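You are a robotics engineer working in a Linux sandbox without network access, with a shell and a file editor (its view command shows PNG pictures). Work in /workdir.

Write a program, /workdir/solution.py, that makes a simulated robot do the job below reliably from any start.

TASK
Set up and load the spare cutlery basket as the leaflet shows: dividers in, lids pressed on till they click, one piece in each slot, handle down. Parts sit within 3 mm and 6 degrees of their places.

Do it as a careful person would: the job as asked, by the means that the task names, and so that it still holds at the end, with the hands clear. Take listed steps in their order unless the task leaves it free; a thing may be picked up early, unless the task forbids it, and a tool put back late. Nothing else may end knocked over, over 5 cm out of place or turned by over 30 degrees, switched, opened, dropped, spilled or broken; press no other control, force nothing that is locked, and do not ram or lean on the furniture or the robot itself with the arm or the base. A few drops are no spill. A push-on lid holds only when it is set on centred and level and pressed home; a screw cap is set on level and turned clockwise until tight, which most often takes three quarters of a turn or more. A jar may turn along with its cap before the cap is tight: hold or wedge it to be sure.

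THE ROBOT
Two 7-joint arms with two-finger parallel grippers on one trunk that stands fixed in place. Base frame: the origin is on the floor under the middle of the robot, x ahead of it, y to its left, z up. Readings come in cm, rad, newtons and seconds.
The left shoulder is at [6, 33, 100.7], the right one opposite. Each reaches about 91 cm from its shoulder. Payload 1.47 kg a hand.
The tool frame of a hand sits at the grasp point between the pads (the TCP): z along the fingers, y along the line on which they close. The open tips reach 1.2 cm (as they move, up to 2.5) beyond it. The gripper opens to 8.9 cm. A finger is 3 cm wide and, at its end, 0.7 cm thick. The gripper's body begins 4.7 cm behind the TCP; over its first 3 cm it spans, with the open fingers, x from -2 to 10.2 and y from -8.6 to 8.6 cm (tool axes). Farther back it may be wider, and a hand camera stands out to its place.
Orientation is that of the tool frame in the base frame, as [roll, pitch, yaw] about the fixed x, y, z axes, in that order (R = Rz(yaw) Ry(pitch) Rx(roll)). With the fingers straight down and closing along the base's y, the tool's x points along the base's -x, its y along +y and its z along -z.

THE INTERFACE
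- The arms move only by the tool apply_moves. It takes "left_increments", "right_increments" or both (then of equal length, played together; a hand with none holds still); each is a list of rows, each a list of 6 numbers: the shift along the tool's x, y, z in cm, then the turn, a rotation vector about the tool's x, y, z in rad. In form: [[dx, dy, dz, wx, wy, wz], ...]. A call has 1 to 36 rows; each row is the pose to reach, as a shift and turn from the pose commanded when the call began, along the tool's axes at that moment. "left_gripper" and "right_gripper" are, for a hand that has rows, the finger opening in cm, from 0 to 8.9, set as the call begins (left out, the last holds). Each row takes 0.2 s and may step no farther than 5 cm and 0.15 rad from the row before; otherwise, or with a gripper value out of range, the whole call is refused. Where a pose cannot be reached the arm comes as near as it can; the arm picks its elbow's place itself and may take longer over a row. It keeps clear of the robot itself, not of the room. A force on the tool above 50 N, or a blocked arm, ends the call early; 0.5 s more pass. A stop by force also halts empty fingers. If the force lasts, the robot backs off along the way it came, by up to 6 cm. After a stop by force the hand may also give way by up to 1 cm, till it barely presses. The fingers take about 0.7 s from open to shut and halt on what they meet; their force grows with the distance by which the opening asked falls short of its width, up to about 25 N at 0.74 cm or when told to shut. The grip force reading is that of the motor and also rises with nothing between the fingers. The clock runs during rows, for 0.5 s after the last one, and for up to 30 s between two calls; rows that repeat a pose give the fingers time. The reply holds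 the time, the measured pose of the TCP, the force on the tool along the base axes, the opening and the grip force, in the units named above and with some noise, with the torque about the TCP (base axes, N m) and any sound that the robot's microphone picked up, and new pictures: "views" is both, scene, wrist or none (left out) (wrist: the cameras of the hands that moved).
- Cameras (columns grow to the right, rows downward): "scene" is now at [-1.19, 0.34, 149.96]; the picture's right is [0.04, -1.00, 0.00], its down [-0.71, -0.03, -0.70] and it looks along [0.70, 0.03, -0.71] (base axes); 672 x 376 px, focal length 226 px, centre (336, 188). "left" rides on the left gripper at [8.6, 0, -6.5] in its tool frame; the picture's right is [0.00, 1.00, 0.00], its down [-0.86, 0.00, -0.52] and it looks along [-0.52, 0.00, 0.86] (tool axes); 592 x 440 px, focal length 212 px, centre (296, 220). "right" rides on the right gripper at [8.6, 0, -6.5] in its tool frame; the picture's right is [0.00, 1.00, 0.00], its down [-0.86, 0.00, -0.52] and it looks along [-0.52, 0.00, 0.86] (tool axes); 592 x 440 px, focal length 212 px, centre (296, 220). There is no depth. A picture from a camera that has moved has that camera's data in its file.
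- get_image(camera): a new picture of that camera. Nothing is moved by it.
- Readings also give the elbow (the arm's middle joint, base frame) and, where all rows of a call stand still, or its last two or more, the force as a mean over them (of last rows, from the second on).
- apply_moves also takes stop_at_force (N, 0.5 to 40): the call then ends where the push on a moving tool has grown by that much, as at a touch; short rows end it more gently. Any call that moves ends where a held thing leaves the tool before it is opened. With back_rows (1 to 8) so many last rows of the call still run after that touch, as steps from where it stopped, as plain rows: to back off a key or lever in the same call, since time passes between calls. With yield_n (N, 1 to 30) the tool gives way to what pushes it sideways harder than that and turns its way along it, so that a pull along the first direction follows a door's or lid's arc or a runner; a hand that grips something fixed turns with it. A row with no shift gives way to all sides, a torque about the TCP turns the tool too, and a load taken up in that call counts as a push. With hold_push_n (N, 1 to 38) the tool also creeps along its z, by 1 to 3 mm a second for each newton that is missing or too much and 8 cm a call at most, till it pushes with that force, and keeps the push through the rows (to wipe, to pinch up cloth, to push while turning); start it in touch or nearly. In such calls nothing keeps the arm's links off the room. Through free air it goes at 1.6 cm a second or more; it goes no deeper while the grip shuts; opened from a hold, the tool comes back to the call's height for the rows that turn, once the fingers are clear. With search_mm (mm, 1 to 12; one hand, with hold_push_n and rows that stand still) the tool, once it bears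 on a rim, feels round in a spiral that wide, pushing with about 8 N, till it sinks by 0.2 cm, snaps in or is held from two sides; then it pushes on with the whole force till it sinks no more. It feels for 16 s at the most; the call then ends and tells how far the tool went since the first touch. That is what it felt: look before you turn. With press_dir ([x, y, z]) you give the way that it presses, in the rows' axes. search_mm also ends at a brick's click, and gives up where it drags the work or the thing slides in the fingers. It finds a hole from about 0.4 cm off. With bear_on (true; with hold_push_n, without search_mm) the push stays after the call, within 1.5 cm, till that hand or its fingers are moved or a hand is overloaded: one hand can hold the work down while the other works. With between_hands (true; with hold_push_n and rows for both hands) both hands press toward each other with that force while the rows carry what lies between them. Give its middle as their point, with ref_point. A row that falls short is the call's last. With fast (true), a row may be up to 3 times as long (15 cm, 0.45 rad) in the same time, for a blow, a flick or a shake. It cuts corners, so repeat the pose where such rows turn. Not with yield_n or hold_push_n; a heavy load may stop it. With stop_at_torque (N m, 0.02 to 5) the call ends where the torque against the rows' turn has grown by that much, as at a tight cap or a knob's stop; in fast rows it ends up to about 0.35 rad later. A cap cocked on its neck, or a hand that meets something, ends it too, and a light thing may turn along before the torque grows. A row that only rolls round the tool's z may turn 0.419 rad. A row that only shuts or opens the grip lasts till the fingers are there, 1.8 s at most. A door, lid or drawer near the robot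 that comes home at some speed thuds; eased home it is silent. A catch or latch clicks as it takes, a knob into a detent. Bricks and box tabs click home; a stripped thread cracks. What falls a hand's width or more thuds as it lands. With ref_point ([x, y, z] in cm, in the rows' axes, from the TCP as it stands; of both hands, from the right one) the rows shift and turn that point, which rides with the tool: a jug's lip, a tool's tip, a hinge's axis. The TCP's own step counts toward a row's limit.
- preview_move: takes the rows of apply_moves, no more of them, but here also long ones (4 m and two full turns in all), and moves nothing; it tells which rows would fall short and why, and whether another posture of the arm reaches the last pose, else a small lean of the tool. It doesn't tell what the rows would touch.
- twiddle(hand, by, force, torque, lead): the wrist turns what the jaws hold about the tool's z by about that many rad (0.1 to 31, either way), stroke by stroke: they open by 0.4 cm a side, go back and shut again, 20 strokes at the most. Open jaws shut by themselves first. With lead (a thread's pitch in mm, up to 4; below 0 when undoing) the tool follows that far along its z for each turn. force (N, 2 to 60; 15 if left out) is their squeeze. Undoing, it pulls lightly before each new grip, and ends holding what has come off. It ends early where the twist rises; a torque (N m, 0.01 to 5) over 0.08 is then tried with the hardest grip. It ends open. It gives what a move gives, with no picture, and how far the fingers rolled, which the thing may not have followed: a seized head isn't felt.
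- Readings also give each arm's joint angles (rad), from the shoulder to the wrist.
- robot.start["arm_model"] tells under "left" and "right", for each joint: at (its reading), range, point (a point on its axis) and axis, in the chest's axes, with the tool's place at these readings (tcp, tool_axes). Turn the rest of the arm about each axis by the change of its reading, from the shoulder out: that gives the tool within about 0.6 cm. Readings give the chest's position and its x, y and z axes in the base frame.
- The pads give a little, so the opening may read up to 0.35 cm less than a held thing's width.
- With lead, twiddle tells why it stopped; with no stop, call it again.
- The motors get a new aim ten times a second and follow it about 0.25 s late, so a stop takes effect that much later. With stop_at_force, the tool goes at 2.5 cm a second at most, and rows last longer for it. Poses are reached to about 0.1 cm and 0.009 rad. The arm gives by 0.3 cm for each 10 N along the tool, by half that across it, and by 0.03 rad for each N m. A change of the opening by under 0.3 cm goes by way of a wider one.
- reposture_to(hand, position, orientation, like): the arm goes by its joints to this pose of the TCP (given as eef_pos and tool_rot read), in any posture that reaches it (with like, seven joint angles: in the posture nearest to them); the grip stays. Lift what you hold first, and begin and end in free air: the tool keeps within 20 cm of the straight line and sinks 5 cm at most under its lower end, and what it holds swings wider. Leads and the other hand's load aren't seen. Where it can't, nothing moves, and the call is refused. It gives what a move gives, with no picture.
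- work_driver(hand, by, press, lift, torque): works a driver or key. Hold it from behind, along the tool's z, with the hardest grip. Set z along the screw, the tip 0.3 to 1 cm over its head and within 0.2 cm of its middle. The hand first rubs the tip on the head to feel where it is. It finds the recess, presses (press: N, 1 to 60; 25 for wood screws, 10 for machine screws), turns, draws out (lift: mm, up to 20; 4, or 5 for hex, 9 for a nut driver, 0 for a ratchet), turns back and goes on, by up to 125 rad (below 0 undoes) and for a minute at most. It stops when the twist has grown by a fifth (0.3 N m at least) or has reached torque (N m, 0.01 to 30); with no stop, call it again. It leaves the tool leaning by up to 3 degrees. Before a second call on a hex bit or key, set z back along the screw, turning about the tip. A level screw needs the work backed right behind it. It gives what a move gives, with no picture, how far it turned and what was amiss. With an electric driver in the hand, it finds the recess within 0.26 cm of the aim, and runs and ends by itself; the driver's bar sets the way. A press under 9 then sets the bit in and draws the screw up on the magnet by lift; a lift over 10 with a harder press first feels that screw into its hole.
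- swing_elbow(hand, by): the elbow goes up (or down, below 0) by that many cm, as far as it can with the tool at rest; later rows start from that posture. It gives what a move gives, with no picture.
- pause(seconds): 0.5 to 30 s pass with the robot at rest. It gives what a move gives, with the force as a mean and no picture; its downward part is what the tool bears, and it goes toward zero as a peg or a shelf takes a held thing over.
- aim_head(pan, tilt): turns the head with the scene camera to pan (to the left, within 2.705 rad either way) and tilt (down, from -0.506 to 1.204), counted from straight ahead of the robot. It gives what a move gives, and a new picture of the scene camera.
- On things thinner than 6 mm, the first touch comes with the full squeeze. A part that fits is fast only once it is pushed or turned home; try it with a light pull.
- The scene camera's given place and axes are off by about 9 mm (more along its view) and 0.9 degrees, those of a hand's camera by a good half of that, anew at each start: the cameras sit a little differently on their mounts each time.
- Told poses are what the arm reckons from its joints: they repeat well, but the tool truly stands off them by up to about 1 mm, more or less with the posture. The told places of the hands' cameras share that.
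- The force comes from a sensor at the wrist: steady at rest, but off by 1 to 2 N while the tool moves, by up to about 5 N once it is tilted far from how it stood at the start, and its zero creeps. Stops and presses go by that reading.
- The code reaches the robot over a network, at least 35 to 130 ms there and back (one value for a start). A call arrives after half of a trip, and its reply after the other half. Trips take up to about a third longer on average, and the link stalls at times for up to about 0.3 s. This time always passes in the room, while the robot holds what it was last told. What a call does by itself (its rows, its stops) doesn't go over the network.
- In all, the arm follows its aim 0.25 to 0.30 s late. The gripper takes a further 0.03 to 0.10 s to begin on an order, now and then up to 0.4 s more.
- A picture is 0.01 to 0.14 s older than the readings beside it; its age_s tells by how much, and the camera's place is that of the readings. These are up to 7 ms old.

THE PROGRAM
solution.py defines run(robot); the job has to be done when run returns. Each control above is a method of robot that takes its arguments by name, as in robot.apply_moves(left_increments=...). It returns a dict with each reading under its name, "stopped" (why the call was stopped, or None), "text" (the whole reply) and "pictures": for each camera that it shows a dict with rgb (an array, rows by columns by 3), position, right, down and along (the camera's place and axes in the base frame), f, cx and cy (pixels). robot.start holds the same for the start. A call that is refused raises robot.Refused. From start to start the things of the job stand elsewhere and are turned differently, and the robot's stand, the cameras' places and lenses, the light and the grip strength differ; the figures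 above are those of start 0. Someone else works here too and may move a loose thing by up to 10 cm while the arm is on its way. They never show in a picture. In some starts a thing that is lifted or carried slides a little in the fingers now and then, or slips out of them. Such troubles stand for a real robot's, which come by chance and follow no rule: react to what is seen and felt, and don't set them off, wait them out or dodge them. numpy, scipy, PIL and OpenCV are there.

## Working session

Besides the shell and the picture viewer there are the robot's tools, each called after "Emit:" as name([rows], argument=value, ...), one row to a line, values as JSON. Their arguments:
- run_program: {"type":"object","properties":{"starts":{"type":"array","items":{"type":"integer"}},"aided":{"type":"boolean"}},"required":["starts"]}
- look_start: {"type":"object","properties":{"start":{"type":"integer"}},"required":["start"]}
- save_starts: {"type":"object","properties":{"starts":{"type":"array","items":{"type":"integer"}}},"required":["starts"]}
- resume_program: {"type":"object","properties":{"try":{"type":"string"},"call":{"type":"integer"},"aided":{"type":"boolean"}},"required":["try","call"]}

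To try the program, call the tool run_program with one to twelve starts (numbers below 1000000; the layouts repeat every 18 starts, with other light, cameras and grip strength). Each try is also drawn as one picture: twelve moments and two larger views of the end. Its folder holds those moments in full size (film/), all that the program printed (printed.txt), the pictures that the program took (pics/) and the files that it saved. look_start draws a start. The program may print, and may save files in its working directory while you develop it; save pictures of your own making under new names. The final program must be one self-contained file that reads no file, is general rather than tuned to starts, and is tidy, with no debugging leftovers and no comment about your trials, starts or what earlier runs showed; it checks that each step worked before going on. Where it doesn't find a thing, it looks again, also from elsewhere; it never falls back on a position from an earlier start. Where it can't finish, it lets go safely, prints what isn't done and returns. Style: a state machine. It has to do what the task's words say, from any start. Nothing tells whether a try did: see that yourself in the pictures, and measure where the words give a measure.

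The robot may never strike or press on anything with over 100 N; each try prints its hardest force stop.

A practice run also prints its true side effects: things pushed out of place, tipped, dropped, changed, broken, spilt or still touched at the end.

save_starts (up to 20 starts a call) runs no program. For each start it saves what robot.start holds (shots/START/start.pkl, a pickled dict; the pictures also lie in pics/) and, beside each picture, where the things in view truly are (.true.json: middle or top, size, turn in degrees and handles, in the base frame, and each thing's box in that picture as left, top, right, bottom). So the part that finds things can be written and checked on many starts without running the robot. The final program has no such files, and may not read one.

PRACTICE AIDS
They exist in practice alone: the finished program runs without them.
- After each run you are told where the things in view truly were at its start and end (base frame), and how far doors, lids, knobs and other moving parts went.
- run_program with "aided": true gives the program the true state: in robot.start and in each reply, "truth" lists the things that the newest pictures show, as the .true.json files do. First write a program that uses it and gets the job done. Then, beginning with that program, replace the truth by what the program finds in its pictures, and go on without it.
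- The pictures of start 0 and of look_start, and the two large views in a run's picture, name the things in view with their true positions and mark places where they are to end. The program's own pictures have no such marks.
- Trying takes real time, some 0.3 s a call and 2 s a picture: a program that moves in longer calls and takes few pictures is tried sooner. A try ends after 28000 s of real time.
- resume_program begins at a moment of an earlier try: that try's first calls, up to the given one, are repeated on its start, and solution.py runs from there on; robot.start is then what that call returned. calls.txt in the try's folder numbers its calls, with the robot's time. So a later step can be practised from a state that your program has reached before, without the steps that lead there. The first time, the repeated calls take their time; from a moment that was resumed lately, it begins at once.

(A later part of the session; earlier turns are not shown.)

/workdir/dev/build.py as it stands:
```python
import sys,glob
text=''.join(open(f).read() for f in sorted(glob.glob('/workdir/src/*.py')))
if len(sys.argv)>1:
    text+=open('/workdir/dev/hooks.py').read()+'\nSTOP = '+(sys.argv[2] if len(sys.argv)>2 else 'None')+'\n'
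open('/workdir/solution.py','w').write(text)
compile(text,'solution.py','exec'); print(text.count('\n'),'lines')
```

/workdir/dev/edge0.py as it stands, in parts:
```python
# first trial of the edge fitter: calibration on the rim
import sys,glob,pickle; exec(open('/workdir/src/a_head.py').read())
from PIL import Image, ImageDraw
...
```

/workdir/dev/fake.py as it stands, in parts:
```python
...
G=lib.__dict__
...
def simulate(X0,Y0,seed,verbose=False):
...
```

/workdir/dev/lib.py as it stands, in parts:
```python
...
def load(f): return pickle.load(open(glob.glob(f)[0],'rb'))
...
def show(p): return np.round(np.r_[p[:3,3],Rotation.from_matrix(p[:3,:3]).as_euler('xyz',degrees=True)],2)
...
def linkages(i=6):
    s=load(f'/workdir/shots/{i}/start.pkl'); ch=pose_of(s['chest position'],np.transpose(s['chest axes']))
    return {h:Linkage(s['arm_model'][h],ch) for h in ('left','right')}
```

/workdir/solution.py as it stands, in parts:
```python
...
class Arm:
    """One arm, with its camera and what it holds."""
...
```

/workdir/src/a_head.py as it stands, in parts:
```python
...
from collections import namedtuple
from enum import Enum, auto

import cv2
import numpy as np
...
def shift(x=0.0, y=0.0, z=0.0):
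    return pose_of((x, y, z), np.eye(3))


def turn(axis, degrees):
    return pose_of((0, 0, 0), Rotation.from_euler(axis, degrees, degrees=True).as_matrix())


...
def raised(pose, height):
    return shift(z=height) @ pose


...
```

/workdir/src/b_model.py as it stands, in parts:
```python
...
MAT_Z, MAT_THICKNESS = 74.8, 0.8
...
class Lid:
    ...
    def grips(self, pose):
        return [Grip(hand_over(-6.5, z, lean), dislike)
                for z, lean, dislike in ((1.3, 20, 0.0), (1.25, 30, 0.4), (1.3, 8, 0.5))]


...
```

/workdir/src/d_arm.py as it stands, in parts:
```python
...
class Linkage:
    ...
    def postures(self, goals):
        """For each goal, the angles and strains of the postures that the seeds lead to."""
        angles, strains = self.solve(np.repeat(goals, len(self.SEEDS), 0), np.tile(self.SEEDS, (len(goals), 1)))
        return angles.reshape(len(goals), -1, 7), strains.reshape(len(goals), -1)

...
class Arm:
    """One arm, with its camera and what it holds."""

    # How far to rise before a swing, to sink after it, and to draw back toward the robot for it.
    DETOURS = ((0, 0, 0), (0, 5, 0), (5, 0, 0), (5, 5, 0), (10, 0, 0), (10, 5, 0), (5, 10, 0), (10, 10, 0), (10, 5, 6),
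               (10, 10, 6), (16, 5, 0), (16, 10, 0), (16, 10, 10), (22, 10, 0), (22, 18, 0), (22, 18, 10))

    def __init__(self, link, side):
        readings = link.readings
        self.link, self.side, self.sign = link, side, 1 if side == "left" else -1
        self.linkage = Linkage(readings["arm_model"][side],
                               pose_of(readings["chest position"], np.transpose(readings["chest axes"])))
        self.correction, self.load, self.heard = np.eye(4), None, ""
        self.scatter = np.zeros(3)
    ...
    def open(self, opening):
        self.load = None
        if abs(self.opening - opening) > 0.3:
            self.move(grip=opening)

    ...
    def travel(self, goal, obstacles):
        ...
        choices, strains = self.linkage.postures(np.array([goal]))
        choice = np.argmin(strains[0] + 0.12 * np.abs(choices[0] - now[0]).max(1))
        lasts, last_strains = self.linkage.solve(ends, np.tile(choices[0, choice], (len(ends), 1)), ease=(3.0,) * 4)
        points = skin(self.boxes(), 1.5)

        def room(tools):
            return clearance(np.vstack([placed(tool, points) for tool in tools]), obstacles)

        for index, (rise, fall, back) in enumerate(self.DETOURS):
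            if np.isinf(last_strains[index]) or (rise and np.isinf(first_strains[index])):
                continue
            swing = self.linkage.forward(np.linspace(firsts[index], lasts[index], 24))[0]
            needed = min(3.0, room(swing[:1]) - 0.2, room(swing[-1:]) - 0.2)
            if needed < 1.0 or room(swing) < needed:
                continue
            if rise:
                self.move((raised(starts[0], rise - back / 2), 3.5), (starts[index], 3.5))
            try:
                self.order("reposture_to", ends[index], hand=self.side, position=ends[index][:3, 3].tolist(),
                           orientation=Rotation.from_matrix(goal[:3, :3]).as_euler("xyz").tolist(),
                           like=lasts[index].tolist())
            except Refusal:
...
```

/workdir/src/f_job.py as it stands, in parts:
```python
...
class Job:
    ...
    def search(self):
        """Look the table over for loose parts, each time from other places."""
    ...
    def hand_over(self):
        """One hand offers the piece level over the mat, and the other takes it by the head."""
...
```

```bash
cd /workdir/dev; export OMP_NUM_THREADS=1; timeout 500 python3 fake.py 43 -5.5 2 v 2>&1 | tail -32 | cut -c1-200 & timeout 500 python3 fake.py 48 -15.5 7 v > ../tmp/f7.txt 2>&1; wait; tail -32 ../tmp/f7.txt | cut -c1-200
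```

```text
    r move [ 59.77  -4.45  87.22 180.   -20.     0.  ] [ 0.6  0.4 -0.1  1.9 -0.3  0.5  0.8] [0.]
    r move [ 59.77  -4.45  84.82 180.   -20.     0.  ] [ 0.6  0.4 -0.1  1.9 -0.3  0.5  0.8] [0.]
    r move [ 55.07  -4.45  91.61 180.   -20.     0.  ] [ 0.6  0.2 -0.1  2.  -0.3  0.6  0.8] [0.]
CHOOSE lid 3
PICK lid 3
    l move [ 34.93  44.26 105.3  180.   -15.   -40.  ] [-0.4 -0.7 -0.1  2.4  0.2  1.3 -1.2] [0.]
    r swing [ 34.93 -44.26 105.3  180.   -15.    40.  ] [-0.4 -0.7 -0.1  2.4  0.2  1.3 -1.2]
    l swing [  42.57  -16.98   87.4   180.    -20.   -102.13] [ 0.8  0.5  0.1  1.8  0.3  0.7 -1.2]
    l move [  42.57  -16.98   81.4  -180.    -20.   -102.13] [ 0.7  0.6  0.1  1.8  0.4  0.6 -1.2] [0.]
    l move [  42.57  -16.98   78.4   180.    -20.   -102.13] [ 0.7  0.6  0.2  1.8  0.4  0.5 -1.2] [0.]
    l move [  42.57  -16.98   78.4   180.    -20.   -102.13] [ 0.7  0.6  0.2  1.8  0.4  0.5 -1.2] [0.]
    l move [  42.57  -16.98   84.4  -180.    -20.   -102.13] [ 0.7  0.5  0.2  1.8  0.3  0.6 -1.2] [0.]
SET_LID lid 3
    l move [  42.57  -16.98   89.4  -180.    -20.   -102.13] [ 0.7  0.4  0.1  1.8  0.3  0.8 -1.1] [0.]
    l swing [ 51.86 -10.45  94.8  180.   -20.     0.  ] [ 0.9  0.4 -0.1  1.7 -0.3  0.9  1. ]
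    l move [ 51.86 -10.45  89.8  180.   -20.     0.  ] [ 0.9  0.5 -0.1  1.7 -0.3  0.7  1. ] [0.]
    l move [ 51.86 -10.45  87.6  180.   -20.     0.  ] [ 0.9  0.5 -0.1  1.7 -0.3  0.7  1.1] [0.]
    l move [ 51.86 -10.45  86.   180.   -20.     0.  ] [ 0.9  0.5 -0.1  1.8 -0.3  0.7  1.1] [0.]
    l move [ 51.86 -10.45  86.   180.   -20.     0.  ] [ 0.9  0.5 -0.1  1.8 -0.3  0.7  1.1] [0.]
    l move [ 51.86 -10.45  93.3  180.   -20.     0.  ] [ 0.9  0.4 -0.1  1.7 -0.3  0.8  1. ] [0.]
PRESS_LID lid 3
    l move [ 59.77 -10.45  90.32 180.   -20.     0.  ] [ 0.8  0.6 -0.1  1.4 -0.2  0.8  0.9] [0.]
    l move [ 59.77 -10.45  87.22 180.   -20.     0.  ] [ 0.8  0.7 -0.1  1.5 -0.2  0.8  0.9] [0.]
    l move [ 59.77 -10.45  84.82 180.   -20.     0.  ] [ 0.8  0.7 -0.1  1.5 -0.2  0.7  0.9] [0.]
    l move [ 55.07 -10.45  91.61 180.   -20.     0.  ] [ 0.9  0.5 -0.1  1.6 -0.3  0.8  1. ] [0.]
CHOOSE lid 4
PICK lid 4
    r move [ 34.93 -44.26 105.3  180.   -15.    40.  ] [-0.4 -0.7 -0.1  2.4  0.2  1.3 -1.2] [0.]
    l swing [ 34.93  44.26 105.3  180.   -15.   -40.  ] [-0.4 -0.7 -0.1  2.4  0.2  1.3 -1.2]
    r swing [ 33.1  -40.05  87.4  180.   -20.    -5.86] [-1.  -1.1  0.8  3.   1.1  1.  -0.9]
    r move [ 33.1  -40.05  81.4  180.   -20.    -5.86] [-1.  -0.8  1.1  3.   1.4  0.7 -1.1] [inf]
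(43.0, -5.5, 2) t 273 calls 111 cpu 7 worst 0.5 r0 r0 r0 l0 r0 l0 r0 !! lid 4 PICK: the right arm fell short
    l move [ 50.15  26.    94.12 180.   -28.     0.  ] [ 0.3 -0.3 -0.1  2.6 -0.3  0.4  0.4] [0.]
    l swing [ 45.   -21.15  93.72 180.   -28.   -90.  ] [ 0.7  0.5  0.2  1.7  0.4  0.7 -1. ]
    l move [ 48.   -21.15  83.72 180.   -28.   -90.  ] [ 0.7  0.7  0.2  1.6  0.4  0.5 -1.1] [0.]
    r move [ 34.93 -44.26 105.3  180.   -15.    40.  ] [-0.4 -0.7 -0.1  2.4  0.2  1.3 -1.2] [0.]
    r swing [ 48.   -41.72  85.53 180.   -55.    90.  ] [-0.8  0.4  0.2  2.   0.7  1.4 -2.5]
    r move [ 48.   -40.09  84.38 180.   -55.    90.  ] [-0.8  0.4  0.2  2.   0.7  1.4 -2.5] [0.1]
    r move [ 48.   -37.22  82.37 180.   -55.    90.  ] [-0.8  0.4  0.3  2.1  0.7  1.3 -2.5] [0.1]
    r move [ 48.   -37.22  82.37 180.   -55.    90.  ] [-0.8  0.4  0.3  2.1  0.7  1.3 -2.5] [0.1]
    l move [ 48.   -21.15  83.72 180.   -28.   -90.  ] [ 0.7  0.7  0.2  1.6  0.4  0.5 -1.1] [0.]
    l move [ 48.   -20.68  90.6  180.   -28.   -90.  ] [ 0.7  0.6  0.2  1.6  0.4  0.7 -1. ] [0.]
INSERT_PIECE dinner fork 1
    l swing [ 34.93  44.26 105.3  180.   -15.   -40.  ] [-0.4 -0.7 -0.1  2.4  0.2  1.3 -1.2]
    r move [ 48.   -37.22  92.37 180.   -55.    90.  ] [-0.7  0.2  0.2  2.1  0.8  1.5 -2.4] [0.1]
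    r swing [ 48.64 -11.71 114.97 165.34  48.27 171.39] [ 0.4 -0.5  0.1  2.4 -0.4  0.5 -2.3]
    r move [ 48.64 -11.71 104.97 165.34  48.27 171.39] [ 0.2 -0.5  0.3  2.6 -0.6  0.2 -2.1] [0.1]
    r move [ 62.72 -11.36 102.97 165.34  48.27 171.39] [-0.1  0.   0.4  2.2 -1.   0.1 -1.9] [0.1]
    r move [ 62.72 -11.36 100.77 165.34  48.27 171.39] [-0.   0.1  0.3  2.2 -1.2  0.1 -1.7] [0.2]
    r move [ 66.88  -8.45 100.12 180.    35.   180.  ] [ 0.1  0.3  0.3  1.8 -0.6  0.6 -2.3] [0.1]
    r move [ 66.88  -8.45  94.12 180.    35.   180.  ] [ 0.2  0.4  0.2  1.9 -0.7  0.5 -2.2] [0.1]
    r move [ 66.88  -8.45  94.12 180.    35.   180.  ] [ 0.3  0.4  0.2  1.9 -0.7  0.4 -2.2] [0.1]
    r move [ 63.43  -8.45 101.03 180.    35.   180.  ] [ 0.3  0.2  0.2  1.9 -0.6  0.6 -2.3] [0.1]
CHOOSE dinner fork 2
PICK dinner fork 2
    r move [ 63.43  -8.45 101.03 180.    35.   180.  ] [ 0.3  0.2  0.2  1.9 -0.5  0.6 -2.3] [0.1]
    r swing [ 56.15  21.6   92.12 180.   -28.     0.  ] [ 1.   0.8 -0.2  1.1 -0.3  0.9  1.1]
    r move [ 56.15  21.6   87.12 180.   -28.     0.  ] [ 1.   0.9 -0.2  1.2 -0.3  0.8  1.1] [0.]
    r move [ 56.15  21.6   81.12 180.   -28.     0.  ] [ 1.   0.9 -0.2  1.2 -0.4  0.7  1.2] [0.]
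    r move [ 56.15  21.6   78.12 180.   -28.     0.  ] [ 1.   1.  -0.2  1.2 -0.4  0.7  1.2] [0.]
    r move [ 56.15  21.6   78.12 180.   -28.     0.  ] [ 1.   1.  -0.2  1.2 -0.4  0.7  1.2] [0.]
    r move [ 56.15  21.6   84.12 180.   -28.     0.  ] [ 1.   0.9 -0.2  1.2 -0.3  0.8  1.2] [0.]
HAND_OVER dinner fork 2
(48.0, -15.5, 7) t 354 calls 156 cpu 14 worst 0.9 r0 r0 r0 r0 r0 r0 r0 l0 r0 !! dinner fork 2 HAND_OVER: the right arm found no free way
```

```bash
cd /workdir/dev; export OMP_NUM_THREADS=1; cat > ../tmp/d2.py <<'EOF'
import sys; sys.path.insert(0,'/workdir/dev')
from fake import *
import inspect
src=inspect.getsource(Arm.travel)
import textwrap
src=textwrap.dedent(src).replace("    for index, (rise, fall, back) in enumerate(self.DETOURS):\n","    self.dbg=[]\n    for index, (rise, fall, back) in enumerate(self.DETOURS):\n        self.dbg.append([(rise,fall,back),first_strains[index],last_strains[index]])\n").replace("        if needed < 1.0 or","        self.dbg[-1]+=[room(swing[:1]),room(swing[-1:]),room(swing),np.round(firsts[index],1),np.round(lasts[index],1),show(goal)]\n        if needed < 1.0 or")
exec(src,G); Arm.travel=G['travel']
job=simulate(48,-15.5,7)
for d in job.arms[1].dbg: print(*d)
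EOF
python3 ../tmp/d2.py | cut -c1-260 & python3 - <<'EOF'
from lib import *
L=linkages(); print(L['right'].limits)
for i in range(18):
    T={}
    for f in glob.glob(f'/workdir/shots/{i}/pics/*.true.json'):
        d=json.load(open(f)); d=d if isinstance(d,list) else d.get('things',d)
        for t in d:
            if 'lid' in t['name']: T[tuple(t['centre'])]=t['yaw']
    print(i,sorted(T.items(),key=lambda k:-k[0][1]))
EOF
wait
```

```text
[[-2.934 -1.905 -2.934  0.7   -2.934 -1.538 -2.934]
 [ 2.934  1.939  2.934  3.039  2.934  2.987  2.934]]
0 [((60.2, 40.5, 75.7), -130.0)]
1 [((50.5, 35.0, 75.9), 3.0)]
2 [((45.1, 49.3, 75.9), 159.0)]
3 [((45.5, 25.0, 75.9), 3.0)]
4 [((61.9, 37.8, 75.9), 161.0)]
5 [((43.2, 48.1, 75.9), -180.0)]
6 [((42.8, 36.3, 75.9), 12.0)]
7 [((62.9, 48.4, 75.1), -127.0)]
8 [((48.3, 28.3, 75.9), 174.0)]
9 [((54.6, 43.3, 75.9), 130.0)]
10 [((45.5, 25.0, 75.9), 3.0)]
11 [((44.2, 27.2, 75.9), 47.0)]
12 [((44.0, 44.8, 75.8), 46.0)]
13 [((40.5, 35.0, 75.9), 3.0)]
14 [((43.0, 43.2, 75.9), 157.0)]
15 [((56.4, 31.9, 75.9), 176.0)]
16 [((46.0, 33.1, 75.9), 0.0)]
17 [((59.2, 41.7, 75.9), -48.0)]
(48, -15.5, 7) t 354 calls 156 cpu 24 worst 0.9 r0 r0 r0 r0 r0 r0 r0 l0 r0 !! dinner fork 2 HAND_OVER: the right arm found no free way
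(0, 0, 0) 0.03759463429223871 0.0858413327633564 3.216237762520117 5.341303709621028 -3.9397453287510418 [ 1.   0.9 -0.2  1.2 -0.3  0.8  1.2] [-0.3  0.1  0.   2.3  0.6  0.9 -2.2] [ 48.   -33.85  83.72 180.   -28.    90.  ]
(0, 5, 0) 0.03759463429223871 0.0773412578796395 3.216237762520117 8.366627394024256 -3.9105684653714805 [ 1.   0.9 -0.2  1.2 -0.3  0.8  1.2] [-0.3  0.   0.   2.3  0.6  1.  -2.2] [ 48.   -33.85  83.72 180.   -28.    90.  ]
(5, 0, 0) 0.0352488979972786 0.0858413327633564 3.216237750288799 5.341303709621028 -3.9425834077851905 [ 1.   0.8 -0.2  1.2 -0.3  0.9  1.1] [-0.3  0.1  0.   2.3  0.6  0.9 -2.2] [ 48.   -33.85  83.72 180.   -28.    90.  ]
(5, 5, 0) 0.0352488979972786 0.0773412578796395 3.216237750288799 8.366627394024256 -3.083684380166247 [ 1.   0.8 -0.2  1.2 -0.3  0.9  1.1] [-0.3  0.   0.   2.3  0.6  1.  -2.2] [ 48.   -33.85  83.72 180.   -28.    90.  ]
(10, 0, 0) 0.06842217569191131 0.0858413327633564 3.216228106726253 5.341303709621028 -3.941707151937803 [ 1.   0.8 -0.2  1.1 -0.3  1.   1.1] [-0.3  0.1  0.   2.3  0.6  0.9 -2.2] [ 48.   -33.85  83.72 180.   -28.    90.  ]
(10, 5, 0) 0.06842217569191131 0.0773412578796395 3.216228106726253 8.366627394024256 -2.9755525279009305 [ 1.   0.8 -0.2  1.1 -0.3  1.   1.1] [-0.3  0.   0.   2.3  0.6  1.  -2.2] [ 48.   -33.85  83.72 180.   -28.    90.  ]
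(5, 10, 0) 0.0352488979972786 0.07112744628675988 3.216237750288799 10.464230647817173 -3.378797957219504 [ 1.   0.8 -0.2  1.2 -0.3  0.9  1.1] [-0.3 -0.   0.   2.2  0.5  1.2 -2.1] [ 48.   -33.85  83.72 180.   -28.    90.  ]
(10, 10, 0) 0.06842217569191131 0.07112744628675988 3.216228106726253 10.464230647817173 -3.197087369092486 [ 1.   0.8 -0.2  1.1 -0.3  1.   1.1] [-0.3 -0.   0.   2.2  0.5  1.2 -2.1] [ 48.   -33.85  83.72 180.   -28.    90.  ]
(10, 5, 6) 0.04003846336336674 0.07808046870674791 8.095865683466258 10.049962161036817 -1.806037492021642 [ 1.1  0.6 -0.2  1.3 -0.4  0.9  1.2] [-0.3 -0.1  0.   2.4  0.6  1.  -2.2] [ 48.   -33.85  83.72 180.   -28.    90.  ]
(10, 10, 6) 0.04003846336336674 0.07136211546403734 8.095865683466258 12.959177852773825 0.26324192790932555 [ 1.1  0.6 -0.2  1.3 -0.4  0.9  1.2] [-0.3 -0.1 -0.   2.3  0.5  1.2 -2.1] [ 48.   -33.85  83.72 180.   -28.    90.  ]
(16, 5, 0) 0.5269872711494277 0.0773412578796395 3.216192910000016 8.366627394024256 -3.1623229682154346 [ 1.   0.8 -0.2  0.9 -0.3  1.1  1. ] [-0.3  0.   0.   2.3  0.6  1.  -2.2] [ 48.   -33.85  83.72 180.   -28.    90.  ]
(16, 10, 0) 0.5269872711494277 0.07112744628675988 3.216192910000016 10.464230647817173 -3.283021183275636 [ 1.   0.8 -0.2  0.9 -0.3  1.1  1. ] [-0.3 -0.   0.   2.2  0.5  1.2 -2.1] [ 48.   -33.85  83.72 180.   -28.    90.  ]
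(16, 10, 10) 0.04156109130808666 0.07125500363460066 10.391506691561935 14.72753893505652 1.7507279500160242 [ 1.2  0.5 -0.2  1.3 -0.4  1.   1.2] [-0.3 -0.2 -0.   2.4  0.5  1.2 -2.1] [ 48.   -33.85  83.72 180.   -28.    90.  ]
(22, 10, 0) inf 0.07112744628675988
(22, 18, 0) inf 0.06482996350149936
(22, 18, 10) 0.038565859471494476 0.06488225674530741 10.399106931597736 19.598465846212765 2.97003908528795 [ 1.2  0.5 -0.2  1.2 -0.4  1.2  1.1] [-0.3 -0.3 -0.   2.2  0.5  1.4 -2. ] [ 48.   -33.85  83.72 180.   -28.    90.  ]
```

```bash
cd /workdir; export OMP_NUM_THREADS=1; python3 - <<'EOF'
import glob,re,ast
import numpy as np
Q=[]
for f in glob.glob('runs/01*/printed.txt'):
    for l in open(f):
        m=re.search(r' q (\[[^]]*\])',l)
        if m: Q.append((ast.literal_eval(m.group(1)),f,l[:150]))
A=np.array([q[0] for q in Q]); print(A.min(0),A.max(0))
for q in sorted(Q,key=lambda q:-q[0][3])[:6]: print(q[1],q[2])
EOF
cd dev; python3 - <<'EOF'
from lib import *
L=linkages()['right']
for lean in (20,30,8,0,-10):
  for flip in (0,180):
    p=shift(40.5,-40.8,MAT_Z)@turn('z',-6+flip)@hand_over(-6.5,1.3,lean)
    a,s=L.postures(np.array([p,raised(p,10)])); k=s.argmin(1); print(lean,flip,s.min(1),np.round(a[0,k[0]],1),np.round(a[1,k[1]],1))
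EOF
```

```text
[-0.8 -1.2 -0.9  0.7 -1.  -0.3 -2.6] [1.5 1.1 0.9 3.  1.2 1.6 2.5]
runs/014_start6/printed.txt   23 t52 l rep  [34.9, 25.37, 96.83] F [0.6, -2.2, -1.3] w 0.0 q [0.9, -1.2, -0.5, 3.0, -0.9, 1.0, 1.0]

runs/014_start6/printed.txt   159 t291 l rep  [34.92, 25.4, 96.73] F [0.3, -2.0, -0.9] w 0.0 q [0.9, -1.2, -0.5, 3.0, -0.9, 1.0, 1.0]

runs/012_start6/printed.txt   23 t51 l rep  [34.94, 25.34, 96.76] F [0.5, -1.9, -1.7] w 0.0 q [0.9, -1.2, -0.5, 3.0, -0.9, 1.0, 1.0]

runs/010_start6/printed.txt   23 t51 l rep  [34.93, 25.33, 96.76] F [0.6, -1.9, -1.4] w 0.0 q [0.9, -1.2, -0.5, 3.0, -0.9, 1.0, 1.0]

runs/011_start6/printed.txt   23 t52 l rep  [34.87, 25.36, 96.81] F [0.5, -1.9, -1.5] w 0.0 q [0.9, -1.2, -0.5, 3.0, -0.9, 1.0, 1.0]

runs/014_start6/printed.txt   28 t72 r rep  [35.03, -42.93, 96.77] F [0.4, 0.3, 0.9] w 0.0 q [-0.6, -0.8, -0.0, 2.8, 0.6, 1.0, -1.5]

20 0 [0.91  1.395] [-0.8 -0.1  0.1  2.9 -1.8 -0.2  1.3] [-1.  -1.1  0.8  3.   1.1  1.  -0.9]
20 180 [0.415 0.678] [ 0.8  0.8 -1.1  2.   0.7  1.2  2.6] [ 1.   0.7 -1.4  1.9  0.6  1.4  2.6]
30 0 [2.207   inf] [-0.6 -0.3  0.6  3.   2.4  0.1 -2.3] [-0.8 -1.4  0.8  3.   1.2  1.  -0.9]
30 180 [0.403 0.546] [ 0.7  0.9 -1.1  1.8  0.7  1.5  2.6] [ 0.8  0.8 -1.2  1.7  0.5  1.7  2.6]
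8 0 [0.974 0.452] [-0.9 -0.4  0.9  3.   0.8  0.4 -0.7] [-0.5 -0.7  0.3  2.9  0.3  0.8 -0.4]
8 180 [0.429 0.837] [ 0.9  0.6 -1.1  2.3  0.7  0.9  2.6] [ 1.6 -1.1 -1.4  2.1 -1.   1.5 -2.5]
0 0 [0.379 0.066] [-0.2 -0.2 -0.   2.9 -0.   0.5 -0.1] [-0.2 -0.5 -0.   2.8 -0.   0.9 -0.1]
0 180 [0.427 0.725] [ 1.   0.4 -1.1  2.4  0.7  0.7  2.6] [ 1.4 -1.  -1.4  2.3 -1.   1.3 -2.5]
-10 0 [0.006 0.003] [-0.2 -0.1 -0.   2.7 -0.   0.7 -0.1] [-0.2 -0.4 -0.   2.6 -0.   1.1 -0.1]
-10 180 [0.356 0.453] [ 0.9  0.2 -1.   2.6  0.6  0.3  2.6] [-1.4 -0.4  1.2  2.5  0.6  0.7  2.6]
```

```bash
cd /workdir; export OMP_NUM_THREADS=1; python3 - <<'EOF'
p='src/b_model.py'; s=open(p).read()
s=s.replace("(1.3, 8, 0.5))]","(1.15, 0, 0.5))]"); open(p,'w').write(s)
p='src/d_arm.py'; s=open(p).read()
s=s.replace("        for index, (rise, fall, back) in enumerate(self.DETOURS):\n","        for wanted, (index, (rise, fall, back)) in product((3.0, 1.5), enumerate(self.DETOURS)):\n")
s=s.replace("needed = min(3.0, room","needed = min(wanted, room")
s=s.replace("(22, 18, 0), (22, 18, 10))","(22, 18, 0), (22, 18, 10),\n               (22, 22, 16))")
open(p,'w').write(s)
p='src/a_head.py'; s=open(p).read()
s=s.replace("from enum import Enum, auto\n","from enum import Enum, auto\nfrom itertools import product\n"); open(p,'w').write(s)
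EOF
cd dev; timeout 500 python3 fake.py 43 -5.5 2 & timeout 500 python3 fake.py 48 -15.5 7; wait; cd ..; python3 dev/build.py dev "lambda job,name: name=='recover' and job.troubles>2"
```

```text
The basket is set up and loaded.
(43.0, -5.5, 2) t 1003 calls 446 cpu 58 worst 0.7 r0 r0 r0 l0 r0 l0 r2 l0 l0 l0 r0 r0 r0 r0 r0 r0 r0 r0 r0
The basket is set up and loaded.
(48.0, -15.5, 7) t 1065 calls 484 cpu 64 worst 1.0 r0 r0 r0 r0 r0 r0 r0 l0 r0 r0 l0 r0 r0 r0 r0 r0 r0R l0 r0R l0 r0R l0
1547 lines
```

Emit:
run_program(starts=[20,21,22,24], aided=true)

```text
start 20: the program ran to its end; ended at 1014 s after 553 calls; force stops 0; side effects: none; picture: runs/015_start20/film.png
truly, at the start (base frame, cm): basket divider middle [48.0, 9.7, 78.4], turned -90.0 degrees; basket divider middle [48.0, 4.5, 78.4], turned -90.0 degrees; basket divider middle [48.0, -0.7, 78.4], turned -90.0 degrees; dinner fork middle [63.3, 46.0, 76.2], turned -90.0 degrees; dinner fork middle [63.3, 41.6, 76.2], turned -90.0 degrees; dinner fork middle [63.3, 37.2, 76.2], turned -90.0 degrees; soup spoon middle [63.0, 32.4, 76.1], turned -90.0 degrees; soup spoon middle [63.0, 27.3, 76.1], turned -90.0 degrees; soup spoon middle [63.0, 22.2, 76.1], turned -90.0 degrees; cake fork middle [61.1, -13.8, 76.2], turned -90.0 degrees; cake fork middle [61.1, -18.2, 76.2], turned -90.0 degrees; cake fork middle [61.1, -22.6, 76.2], turned -90.0 degrees; coffee spoon middle [60.9, -27.1, 76.2], turned -90.0 degrees; coffee spoon middle [60.9, -31.5, 76.2], turned -90.0 degrees; coffee spoon middle [60.9, -35.9, 76.2], turned -90.0 degrees; slotted lid middle [45.1, 49.3, 75.9], turned 159.0 degrees
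truly, at the end (base frame, cm): basket divider middle [64.5, 8.5, 78.8], turned -90.0 degrees; basket divider middle [64.5, 2.5, 78.8], turned -90.0 degrees; basket divider middle [64.5, -3.5, 78.8], turned -90.0 degrees; dinner fork middle [67.7, 11.6, 85.0], turned -90.0 degrees; dinner fork middle [64.4, 11.6, 85.0], turned -90.0 degrees; dinner fork middle [61.1, 11.6, 85.0], turned -90.0 degrees; soup spoon middle [67.9, 5.6, 84.7], turned -90.0 degrees; soup spoon middle [64.6, 5.5, 84.7], turned -91.0 degrees; soup spoon middle [61.3, 5.6, 84.7], turned -90.0 degrees; cake fork middle [67.6, -0.5, 82.8], turned -90.0 degrees; cake fork middle [64.3, -0.4, 82.8], turned -90.0 degrees; cake fork middle [61.1, -0.4, 82.8], turned -93.0 degrees; coffee spoon middle [67.8, -6.4, 82.6], turned -91.0 degrees; coffee spoon middle [64.5, -6.4, 82.6], turned -90.0 degrees; coffee spoon middle [61.1, -6.4, 82.6], turned -90.0 degrees; slotted lid middle [64.4, 11.5, 83.7], turned 90.0 degrees
_piece_l.pkl
     T coffee spoon [52.0, -7.9, 94.2] -88.0 15 [86.8, 101.7]
     HELD coffee spoon truth - model [ 0.09  0.11 -0.1 ] truth -88.0 15 model [ 145.6   -73.34 -144.46]
     fit coffee spoon share 0.95 moved [-0.   -0.13 -0.01] [ 0.45  1.58 -0.21] at [51.79 -8.12 94.27] [ 142.21  -74.49 -140.46]
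     fit Assembly share 0.90 moved [-0.05  0.02 -0.05] [ 0.01 -0.13  0.05] at [64.23  2.41 74.75] [ 0.01 -0.13  0.31]
  544 t996 l app 6 [57.46, -8.5, 98.02] F [-2.0, 1.4, 0.0] w 2.44 q [0.9, 0.4, -0.1, 1.7, -1.1, 0.8, -1.6]
  look v0545_insert_piece_l.pkl
     T coffee spoon [67.8, -6.4, 82.6] -91.0 0 [75.2, 90.0]
     T coffee spoon [64.5, -6.4, 82.6] -90.0 1 [75.2, 90.0]
     T coffee spoon [59.7, -7.3, 92.3] -88.0 17 [84.9, 99.7]
     HELD coffee spoon truth - model [ 0.2   0.24 -0.02] truth -88.0 17 model [ 144.39  -72.79 -142.69]
     fit coffee spoon share 0.95 moved [-0.   -0.01 -0.01] [ 0.01 -0.23 -0.03] at [59.53 -7.54 92.33] [ 144.75  -72.59 -143.06]
     fit lid share 0.88 moved [-0.03 -0.06 -0.  ] [-0.   -0.   -0.11] at [64.21 -6.65 82.7 ] [-0.  -0.   0.2]
  546 t999 l app 16 [57.43, -8.52, 96.38] F [-1.9, 1.1, 1.3] w 2.44 q [0.9, 0.4, -0.1, 1.7, -1.1, 0.8, -1.6] stopped in row 13 (left hand): the force on the tool changed by as much as was asked; the commanded pose now lies on the row's line, as far along as the tool got
  547 t1003 l app 14 [60.26, -6.53, 95.45] F [-2.4, 0.8, 0.2] w 2.39 q [0.7, 0.4, 0.0, 1.7, -0.7, 0.6, -1.9]
  548 t1007 l app 15 [60.25, -6.54, 88.87] F [-1.7, 0.9, 0.4] w 2.39 q [0.7, 0.5, -0.0, 1.8, -0.8, 0.5, -1.8]
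  549 t1008 l app 1 [60.28, -6.52, 88.97] F [-1.6, 0.9, 0.6] w 3.48 q [0.7, 0.5, -0.0, 1.8, -0.8, 0.5, -1.8]
  550 t1010 l app 6 [56.77, -6.5, 95.8] F [-1.6, 1.1, 0.3] w 3.48 q [0.7, 0.3, 0.0, 1.8, -0.8, 0.6, -1.9]
  look v0551_insert_piece_l.pkl
     T coffee spoon [67.8, -6.4, 82.6] -91.0 0 [75.2, 90.0]
     T coffee spoon [64.5, -6.4, 82.6] -90.0 1 [75.2, 90.0]
     T coffee spoon [61.1, -6.4, 82.6] -90.0 1 [75.2, 90.0]
     fit Assembly share 0.83 moved [-0.01 -0.01  0.01] [ 0.06 -0.15 -0.03] at [64.22  2.41 74.81] [ 0.06 -0.15  0.28]
== choose  (call 551, cpu 105, real 1744)
== finish  (call 551, cpu 105, real 1744)
The basket is set up and loaded.
  552 t1012 l app 3 [56.74, -6.53, 100.84] F [-1.7, 0.9, 0.4] w 3.48 q [0.7, 0.3, 0.1, 1.8, -0.7, 0.7, -2.0]
  553 t1014 l rep  [34.88, 44.27, 105.33] F [-1.1, 0.8, 0.9] w 3.48 q [-0.4, -0.7, -0.1, 2.4, 0.2, 1.3, -1.2]
real 1747.4156477451324 cpu 105.260151278

start 21: the program ran to its end; ended at 796 s after 444 calls; force stops 0; side effects: cb cake fork0 is still touched; picture: runs/015_start21/film.png
truly, at the start (base frame, cm): basket divider middle [48.0, -5.3, 78.4], turned -90.0 degrees; basket divider middle [48.0, -10.5, 78.4], turned -90.0 degrees; basket divider middle [48.0, -15.7, 78.4], turned -90.0 degrees; dinner fork middle [63.3, 31.0, 76.2], turned -90.0 degrees; dinner fork middle [63.3, 26.6, 76.2], turned -90.0 degrees; dinner fork middle [63.3, 22.2, 76.2], turned -90.0 degrees; soup spoon middle [63.0, 17.4, 76.1], turned -90.0 degrees; soup spoon middle [63.0, 12.3, 76.1], turned -90.0 degrees; soup spoon middle [63.0, 7.2, 76.1], turned -90.0 degrees; cake fork middle [61.1, -28.8, 76.2], turned -90.0 degrees; cake fork middle [61.1, -33.2, 76.2], turned -90.0 degrees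; cake fork middle [61.1, -37.6, 76.2], turned -90.0 degrees; coffee spoon middle [60.9, -42.1, 76.2], turned -90.0 degrees; coffee spoon middle [60.9, -46.5, 76.2], turned -90.0 degrees; coffee spoon middle [60.9, -50.9, 76.2], turned -90.0 degrees; slotted lid middle [45.5, 25.0, 75.9], turned 3.0 degrees
truly, at the end (base frame, cm): basket divider middle [64.5, -18.5, 78.8], turned -90.0 degrees; dinner fork middle [67.8, -3.4, 85.0], turned -90.0 degrees; dinner fork middle [64.6, -3.4, 85.0], turned -91.0 degrees; dinner fork middle [61.2, -3.5, 85.0], turned -96.0 degrees; soup spoon middle [68.0, -9.5, 84.7], turned -90.0 degrees; soup spoon middle [64.7, -9.6, 84.7], turned -90.0 degrees; soup spoon middle [61.4, -9.4, 84.7], turned -90.0 degrees; cake fork middle [64.3, -16.6, 111.0], turned -99.0 degrees; cake fork middle [61.1, -33.2, 76.2], turned -90.0 degrees; cake fork middle [61.1, -37.6, 76.2], turned -90.0 degrees; coffee spoon middle [60.9, -42.1, 76.2], turned -90.0 degrees; coffee spoon middle [60.9, -46.5, 76.2], turned -90.0 degrees; coffee spoon middle [60.9, -50.9, 76.2], turned -90.0 degrees; slotted lid middle [64.5, -3.5, 83.7], turned -90.0 degrees; slotted lid middle [64.4, -9.5, 83.7], turned 90.0 degrees; slotted lid middle [64.4, -15.5, 83.7], turned 90.0 degrees
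0.   -0.   -0.33] at [ 64.13 -15.61  82.7 ] [ 0.   -0.    0.15]
  416 t772 l app 16 [63.61, -17.91, 97.51] F [-1.2, -0.5, 1.5] w 1.84 q [0.9, 0.8, -0.1, 1.1, -0.9, 0.9, -1.8] stopped in row 15 (left hand): the force on the tool changed by as much as was asked; the commanded pose now lies on the row's line, as far along as the tool got
  417 t775 l app 13 [65.7, -16.39, 98.22] F [-0.8, 0.2, 0.9] w 1.84 q [0.8, 0.8, 0.0, 1.1, -0.7, 0.9, -2.0] stopped in row 9 (left hand): the force on the tool changed by as much as was asked; the commanded pose now lies on the row's line, as far along as the tool got
  418 t777 l app 7 [63.51, -17.83, 99.18] F [-1.1, -0.2, 0.5] w 1.81 q [0.9, 0.8, -0.1, 1.1, -0.9, 0.9, -1.8]
cake fork 1: the handle does not go into its slot
== recover cake fork 1 (call 418, cpu 81, real 1498)
  419 t778 l app 2 [63.43, -17.9, 100.88] F [-1.3, -0.3, 0.5] w 1.81 q [0.9, 0.8, -0.1, 1.1, -0.9, 1.0, -1.8]
== find_basket cake fork 1 (call 419, cpu 81, real 1499)
  422 t780 l app 3 [63.41, -17.93, 105.82] F [-1.4, -0.4, 0.7] w 1.81 q [0.9, 0.8, -0.1, 1.0, -0.9, 1.0, -1.9]
  424 t782 l app 2 [63.42, -17.92, 105.83] F [-1.0, -0.5, 0.8] w 1.81 q [0.9, 0.8, -0.1, 1.0, -0.9, 1.0, -1.9]
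  426 t783 l app 3 [63.41, -17.93, 110.83] F [-1.0, -0.2, 0.5] w 1.81 q [0.9, 0.8, -0.0, 0.8, -0.8, 1.2, -2.1]
  428 t784 l app 2 [63.41, -17.91, 110.85] F [-1.2, -0.4, 0.8] w 1.81 q [0.9, 0.8, -0.0, 0.8, -0.8, 1.2, -2.1]
  430 t786 l app 3 [63.5, -17.89, 105.93] F [-0.9, -0.2, 0.5] w 1.81 q [0.9, 0.8, -0.0, 1.0, -0.9, 1.0, -1.9]
  432 t787 l app 3 [63.39, -17.93, 110.89] F [-1.4, -0.3, 0.8] w 1.81 q [0.9, 0.8, -0.0, 0.8, -0.8, 1.2, -2.0]
  434 t789 l app 4 [57.43, -17.92, 110.92] F [-1.6, -0.4, 0.8] w 1.81 q [1.0, 0.6, -0.0, 1.1, -0.9, 1.1, -1.9]
  436 t791 l app 5 [57.46, -17.85, 110.84] F [-1.4, -0.3, 0.8] w 1.81 q [1.0, 0.6, -0.0, 1.1, -0.9, 1.1, -1.9]
  438 t793 l app 7 [53.46, -17.89, 116.91] F [-1.2, -0.1, 1.0] w 1.81 q [1.1, 0.5, -0.0, 1.1, -0.9, 1.3, -2.0]
  440 t795 l app 8 [61.5, -17.85, 117.64] F [-0.7, 0.0, 0.4] w 1.81 q [1.0, 0.9, -0.0, 0.4, -0.8, 1.4, -2.2] left hand out of reach, approached as far as the arm can: row 3 (row 3: the arm is stretched; short by 2.0 cm and 0.0 rad)
cake fork 1: the left arm fell short
== recover cake fork 1 (call 440, cpu 83, real 1520)
== find_basket cake fork 1 (call 440, cpu 83, real 1520)
cake fork 1: the left arm found no free way
== recover cake fork 1 (call 444, cpu 84, real 1523)
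real 1523.1677157878876 cpu 83.55780708

start 22: the program ran to its end; ended at 659 s after 405 calls; force stops 0; side effects: cb dinner fork0 is still touched; picture: runs/015_start22/film.png
truly, at the start (base frame, cm): basket divider middle [63.0, -0.3, 78.4], turned -90.0 degrees; basket divider middle [63.0, -5.5, 78.4], turned -90.0 degrees; basket divider middle [63.0, -10.7, 78.4], turned -90.0 degrees; dinner fork middle [78.3, 36.0, 76.2], turned -90.0 degrees; dinner fork middle [78.3, 31.6, 76.2], turned -90.0 degrees; dinner fork middle [78.3, 27.2, 76.2], turned -90.0 degrees; soup spoon middle [78.0, 22.4, 76.1], turned -90.0 degrees; soup spoon middle [78.0, 17.3, 76.1], turned -90.0 degrees; soup spoon middle [78.0, 12.2, 76.1], turned -90.0 degrees; cake fork middle [76.1, -23.8, 76.2], turned -90.0 degrees; cake fork middle [76.1, -28.2, 76.2], turned -90.0 degrees; cake fork middle [76.1, -32.6, 76.2], turned -90.0 degrees; coffee spoon middle [75.9, -37.1, 76.2], turned -90.0 degrees; coffee spoon middle [75.9, -41.5, 76.2], turned -90.0 degrees; coffee spoon middle [75.9, -45.9, 76.2], turned -90.0 degrees; slotted lid middle [61.9, 37.8, 75.9], turned 161.0 degrees
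truly, at the end (base frame, cm): basket divider middle [79.4, -1.4, 78.8], turned -90.0 degrees; basket divider middle [79.5, -7.4, 78.8], turned -91.0 degrees; basket divider middle [79.5, -13.5, 78.8], turned -91.0 degrees; dinner fork middle [52.3, 0.1, 128.7], turned -94.0 degrees; dinner fork middle [82.7, 1.6, 85.0], turned -90.0 degrees; dinner fork middle [79.4, 1.5, 85.0], turned -92.0 degrees; soup spoon middle [78.0, 22.4, 76.1], turned -90.0 degrees; soup spoon middle [78.0, 17.3, 76.1], turned -90.0 degrees; soup spoon middle [78.0, 12.2, 76.1], turned -90.0 degrees; cake fork middle [76.1, -23.8, 76.2], turned -90.0 degrees; cake fork middle [76.1, -28.2, 76.2], turned -90.0 degrees; cake fork middle [76.1, -32.6, 76.2], turned -90.0 degrees; coffee spoon middle [75.9, -37.1, 76.2], turned -90.0 degrees; coffee spoon middle [75.9, -41.5, 76.2], turned -90.0 degrees; coffee spoon middle [75.9, -45.9, 76.2], turned -90.0 degrees; slotted lid middle [79.5, 1.6, 83.7], turned 90.0 degrees
 2.48 q [0.6, 0.5, 0.1, 1.1, -0.7, 1.0, -2.3]
  362 t626 l app 2 [71.9, -1.13, 114.4] F [1.0, 1.2, -1.7] w 2.48 q [0.6, 0.5, 0.1, 1.1, -0.7, 1.0, -2.3]
  364 t628 l app 3 [71.93, -1.11, 109.41] F [1.3, 1.5, -1.5] w 2.48 q [0.6, 0.5, 0.0, 1.2, -0.8, 0.9, -2.2]
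  366 t629 l app 3 [71.83, -1.17, 114.4] F [1.1, 1.4, -1.7] w 2.48 q [0.6, 0.5, 0.1, 1.1, -0.7, 1.0, -2.3]
  368 t630 l app 4 [65.9, -1.14, 114.43] F [0.9, 1.2, -1.6] w 2.48 q [0.6, 0.3, 0.1, 1.4, -0.8, 1.0, -2.2]
  370 t632 l app 5 [65.92, -1.17, 114.4] F [1.1, 1.4, -1.7] w 2.48 q [0.6, 0.3, 0.1, 1.4, -0.8, 1.0, -2.2]
  372 t634 l app 4 [71.9, -1.21, 120.31] F [0.9, 1.4, -1.9] w 2.48 q [0.6, 0.6, 0.1, 0.8, -0.7, 1.2, -2.4]
  374 t635 l app 2 [71.89, -1.2, 120.35] F [0.9, 1.3, -1.5] w 2.48 q [0.6, 0.6, 0.1, 0.8, -0.7, 1.2, -2.4]
  376 t637 l app 7 [61.86, -1.11, 120.41] F [1.1, 1.1, -1.9] w 2.48 q [0.6, 0.2, 0.1, 1.4, -0.7, 1.1, -2.2]
  378 t640 l app 8 [61.94, -1.12, 126.31] F [1.3, 1.1, -1.5] w 2.48 q [0.7, 0.3, 0.1, 1.1, -0.7, 1.3, -2.4]
  380 t643 l app 11 [55.86, -1.12, 126.4] F [1.2, 1.4, -1.2] w 2.48 q [0.7, 0.1, 0.2, 1.3, -0.7, 1.3, -2.3]
dinner fork 3: the left arm found no free way
== recover dinner fork 3 (call 381, cpu 67, real 1271)
== find_basket dinner fork 3 (call 381, cpu 67, real 1271)
  384 t645 l app 3 [55.87, -1.1, 131.34] F [1.2, 1.6, -1.6] w 2.48 q [0.7, 0.2, 0.2, 1.1, -0.7, 1.4, -2.4]
  386 t646 l app 2 [55.88, -1.11, 131.46] F [1.1, 1.3, -1.5] w 2.48 q [0.7, 0.2, 0.2, 1.0, -0.7, 1.4, -2.4]
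  388 t647 l app 2 [55.88, -1.11, 131.46] F [1.1, 1.2, -1.8] w 2.48 q [0.7, 0.2, 0.2, 1.0, -0.7, 1.4, -2.4]
  390 t649 l app 4 [49.85, -1.14, 136.35] F [0.8, 1.5, -1.5] w 2.48 q [0.8, 0.2, 0.2, 0.9, -0.8, 1.6, -2.4]
  392 t650 l app 5 [49.84, -1.08, 136.33] F [1.2, 1.4, -1.8] w 2.48 q [0.8, 0.2, 0.2, 0.9, -0.8, 1.6, -2.4]
  396 t652 l app 4 [55.84, -1.11, 131.37] F [1.7, 0.7, -1.9] w 2.48 q [0.7, 0.2, 0.2, 1.1, -0.7, 1.4, -2.4]
  398 t654 l app 2 [55.83, -1.11, 131.39] F [1.3, 1.4, -1.7] w 2.48 q [0.7, 0.2, 0.2, 1.0, -0.7, 1.4, -2.4]
  400 t655 l app 2 [55.85, -1.13, 131.46] F [1.0, 1.2, -1.8] w 2.48 q [0.7, 0.2, 0.2, 1.0, -0.7, 1.4, -2.4]
  402 t657 l app 4 [49.81, -1.13, 136.38] F [1.3, 0.9, -1.6] w 2.48 q [0.8, 0.2, 0.2, 0.9, -0.8, 1.6, -2.4]
  404 t659 l app 5 [49.87, -1.15, 136.33] F [1.0, 1.5, -1.8] w 2.48 q [0.8, 0.2, 0.2, 0.9, -0.8, 1.6, -2.4]
dinner fork 3: the left arm found no free way
== recover dinner fork 3 (call 405, cpu 70, real 1304)
real 1303.7264833450317 cpu 69.849021207

start 24: the program ran to its end; ended at 376 s after 204 calls; force stops 0; side effects: cb dinner fork0 is still touched; picture: runs/015_start24/film.png
truly, at the start (base frame, cm): basket divider middle [43.0, -0.3, 78.4], turned -90.0 degrees; basket divider middle [43.0, -5.5, 78.4], turned -90.0 degrees; basket divider middle [43.0, -10.7, 78.4], turned -90.0 degrees; dinner fork middle [58.3, 36.0, 76.2], turned -90.0 degrees; dinner fork middle [58.3, 31.6, 76.2], turned -90.0 degrees; dinner fork middle [58.3, 27.2, 76.2], turned -90.0 degrees; soup spoon middle [58.0, 22.4, 76.1], turned -90.0 degrees; soup spoon middle [58.0, 17.3, 76.1], turned -90.0 degrees; soup spoon middle [58.0, 12.2, 76.1], turned -90.0 degrees; cake fork middle [56.1, -23.8, 76.2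], turned -90.0 degrees; cake fork middle [56.1, -28.2, 76.2], turned -90.0 degrees; cake fork middle [56.1, -32.6, 76.2], turned -90.0 degrees; coffee spoon middle [55.9, -37.1, 76.2], turned -90.0 degrees; coffee spoon middle [55.9, -41.5, 76.2], turned -90.0 degrees; coffee spoon middle [55.9, -45.9, 76.2], turned -90.0 degrees; slotted lid middle [42.8, 36.3, 75.9], turned 12.0 degrees
truly, at the end (base frame, cm): basket divider middle [59.5, -1.6, 78.8], turned -90.0 degrees; basket divider middle [59.5, -7.5, 78.8], turned -90.0 degrees; basket divider middle [59.5, -13.5, 78.8], turned -90.0 degrees; dinner fork middle [42.7, -17.6, 78.4], turned 180.0 degrees; dinner fork middle [58.3, 31.6, 76.2], turned -90.0 degrees; dinner fork middle [58.3, 27.2, 76.2], turned -90.0 degrees; soup spoon middle [58.0, 22.4, 76.1], turned -90.0 degrees; soup spoon middle [58.0, 17.3, 76.1], turned -90.0 degrees; soup spoon middle [58.0, 12.2, 76.1], turned -90.0 degrees; cake fork middle [56.1, -23.8, 76.2], turned -90.0 degrees; cake fork middle [56.1, -28.2, 76.2], turned -90.0 degrees; cake fork middle [56.1, -32.6, 76.2], turned -90.0 degrees; coffee spoon middle [55.9, -37.1, 76.2], turned -90.0 degrees; coffee spoon middle [55.9, -41.5, 76.2], turned -90.0 degrees; slotted lid middle [59.4, 1.5, 83.8], turned -90.0 degrees; slotted lid middle [59.4, -4.5, 83.8], turned -90.0 degrees
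 [   0.26    0.68 -179.94]
     fit dinner fork share 0.64 moved [-0.22  0.02 -0.37] [0.35 0.22 0.69] at [49.53 31.66 75.81] [   0.35    0.21 -179.64]
  192 t347 l app 4 [52.5, 36.31, 80.38] F [-0.9, -0.2, 0.1] w 2.8 q [1.1, 0.7, -1.2, 2.2, 0.8, 0.9, 2.5]
  193 t350 l app 9 [52.5, 36.34, 77.41] F [-0.6, -0.3, 0.3] w 2.8 q [1.0, 0.7, -1.1, 2.2, 0.9, 0.8, 2.4]
  194 t351 l app 1 [52.51, 36.33, 77.41] F [-0.5, -0.3, 0.2] w 1.4 q [1.0, 0.7, -1.1, 2.2, 0.9, 0.8, 2.4]
  195 t352 l app 6 [52.52, 36.27, 83.42] F [-0.4, -0.4, -0.4] w 1.4 q [1.2, 0.6, -1.3, 2.2, 0.8, 0.9, 2.5]
== hand_over dinner fork 1 (call 195, cpu 40, real 715)
dinner fork 1: the left arm found no free way
== recover dinner fork 1 (call 195, cpu 44, real 720)
  196 t359 l app 4 [52.51, 36.29, 89.23] F [-0.6, 0.0, -0.3] w 1.4 q [1.3, 0.5, -1.5, 2.1, 0.6, 1.0, 2.6]
== find_basket dinner fork 1 (call 196, cpu 44, real 735)
  197 t362 l app 6 [46.52, 36.31, 99.23] F [-0.4, -0.2, -0.5] w 1.4 q [1.7, 0.6, -2.0, 2.2, 0.6, 1.3, 2.6]
  198 t366 l rep  [38.32, -7.53, 109.82] F [-0.6, -0.7, -0.8] w 1.4 q [1.1, -0.1, 0.0, 1.9, -0.5, 1.1, 1.3]
  199 t367 l app 5 [41.26, -7.53, 104.8] F [-0.6, -0.6, -0.3] w 1.4 q [1.0, -0.0, -0.0, 2.0, -0.6, 1.0, 1.3]
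  look v0200_find_basket_l.pkl
     fit Assembly share 0.83 moved [ 0.44 -0.06 -0.06] [ 0.17 -0.05 -0.04] at [59.5  -7.33 74.74] [ 0.17 -0.05 -0.04]
     fit Assembly share 0.26 moved [-0.37 -0.21  0.25] [-0.04 -0.39 -1.78] at [ 60.08 -44.98  75.05] [ -0.03  -0.39 -89.78]
     fit Assembly share 0.25 moved [ 0.44 -0.13  0.4 ] [-0.28  0.6  -2.3 ] at [ 54.44 -47.65  75.2 ] [  -0.29    0.59 -178.3 ]
     fit Assembly share 0.84 moved [ 0.19  0.19 -0.07] [ 0.16 -0.05  0.06] at [59.5  -7.33 74.73] [ 0.16 -0.05 -0.04]
== hand_over dinner fork 1 (call 200, cpu 48, real 762)
  201 t372 l rep  [42.81, -12.64, 83.28] F [-0.6, -0.2, -0.3] w 1.4 q [0.9, 0.5, -0.0, 1.7, 0.0, 0.9, 2.4]
  202 t374 r app 1 [34.91, -44.21, 105.25] F [0.8, 0.3, -0.3] w 3.67 q [-0.3, -0.7, -0.1, 2.4, 0.2, 1.3, -1.2]
  203 t376 r rep  [42.91, -31.77, 85.52] F [0.1, 0.6, -0.4] w 3.67 q [-0.7, 0.2, 0.2, 2.4, 0.9, 1.3, -2.6]
  look v0204_hand_over_l.pkl
     T dinner fork [42.7, -17.6, 78.4] 180.0 110 [74.6, 82.2]
     fit dinner fork share 0.33 moved [-0.01 -0.08 -0.  ] [ 0.    0.1  -0.82] at [ 42.67 -18.37  81.74] [ -0.09   0.04 -90.92]
dinner fork 1: the dinner fork does not sit in the fingers as it should
== recover dinner fork 1 (call 204, cpu 49, real 782)
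real 781.7296276092529 cpu 48.77887642
```

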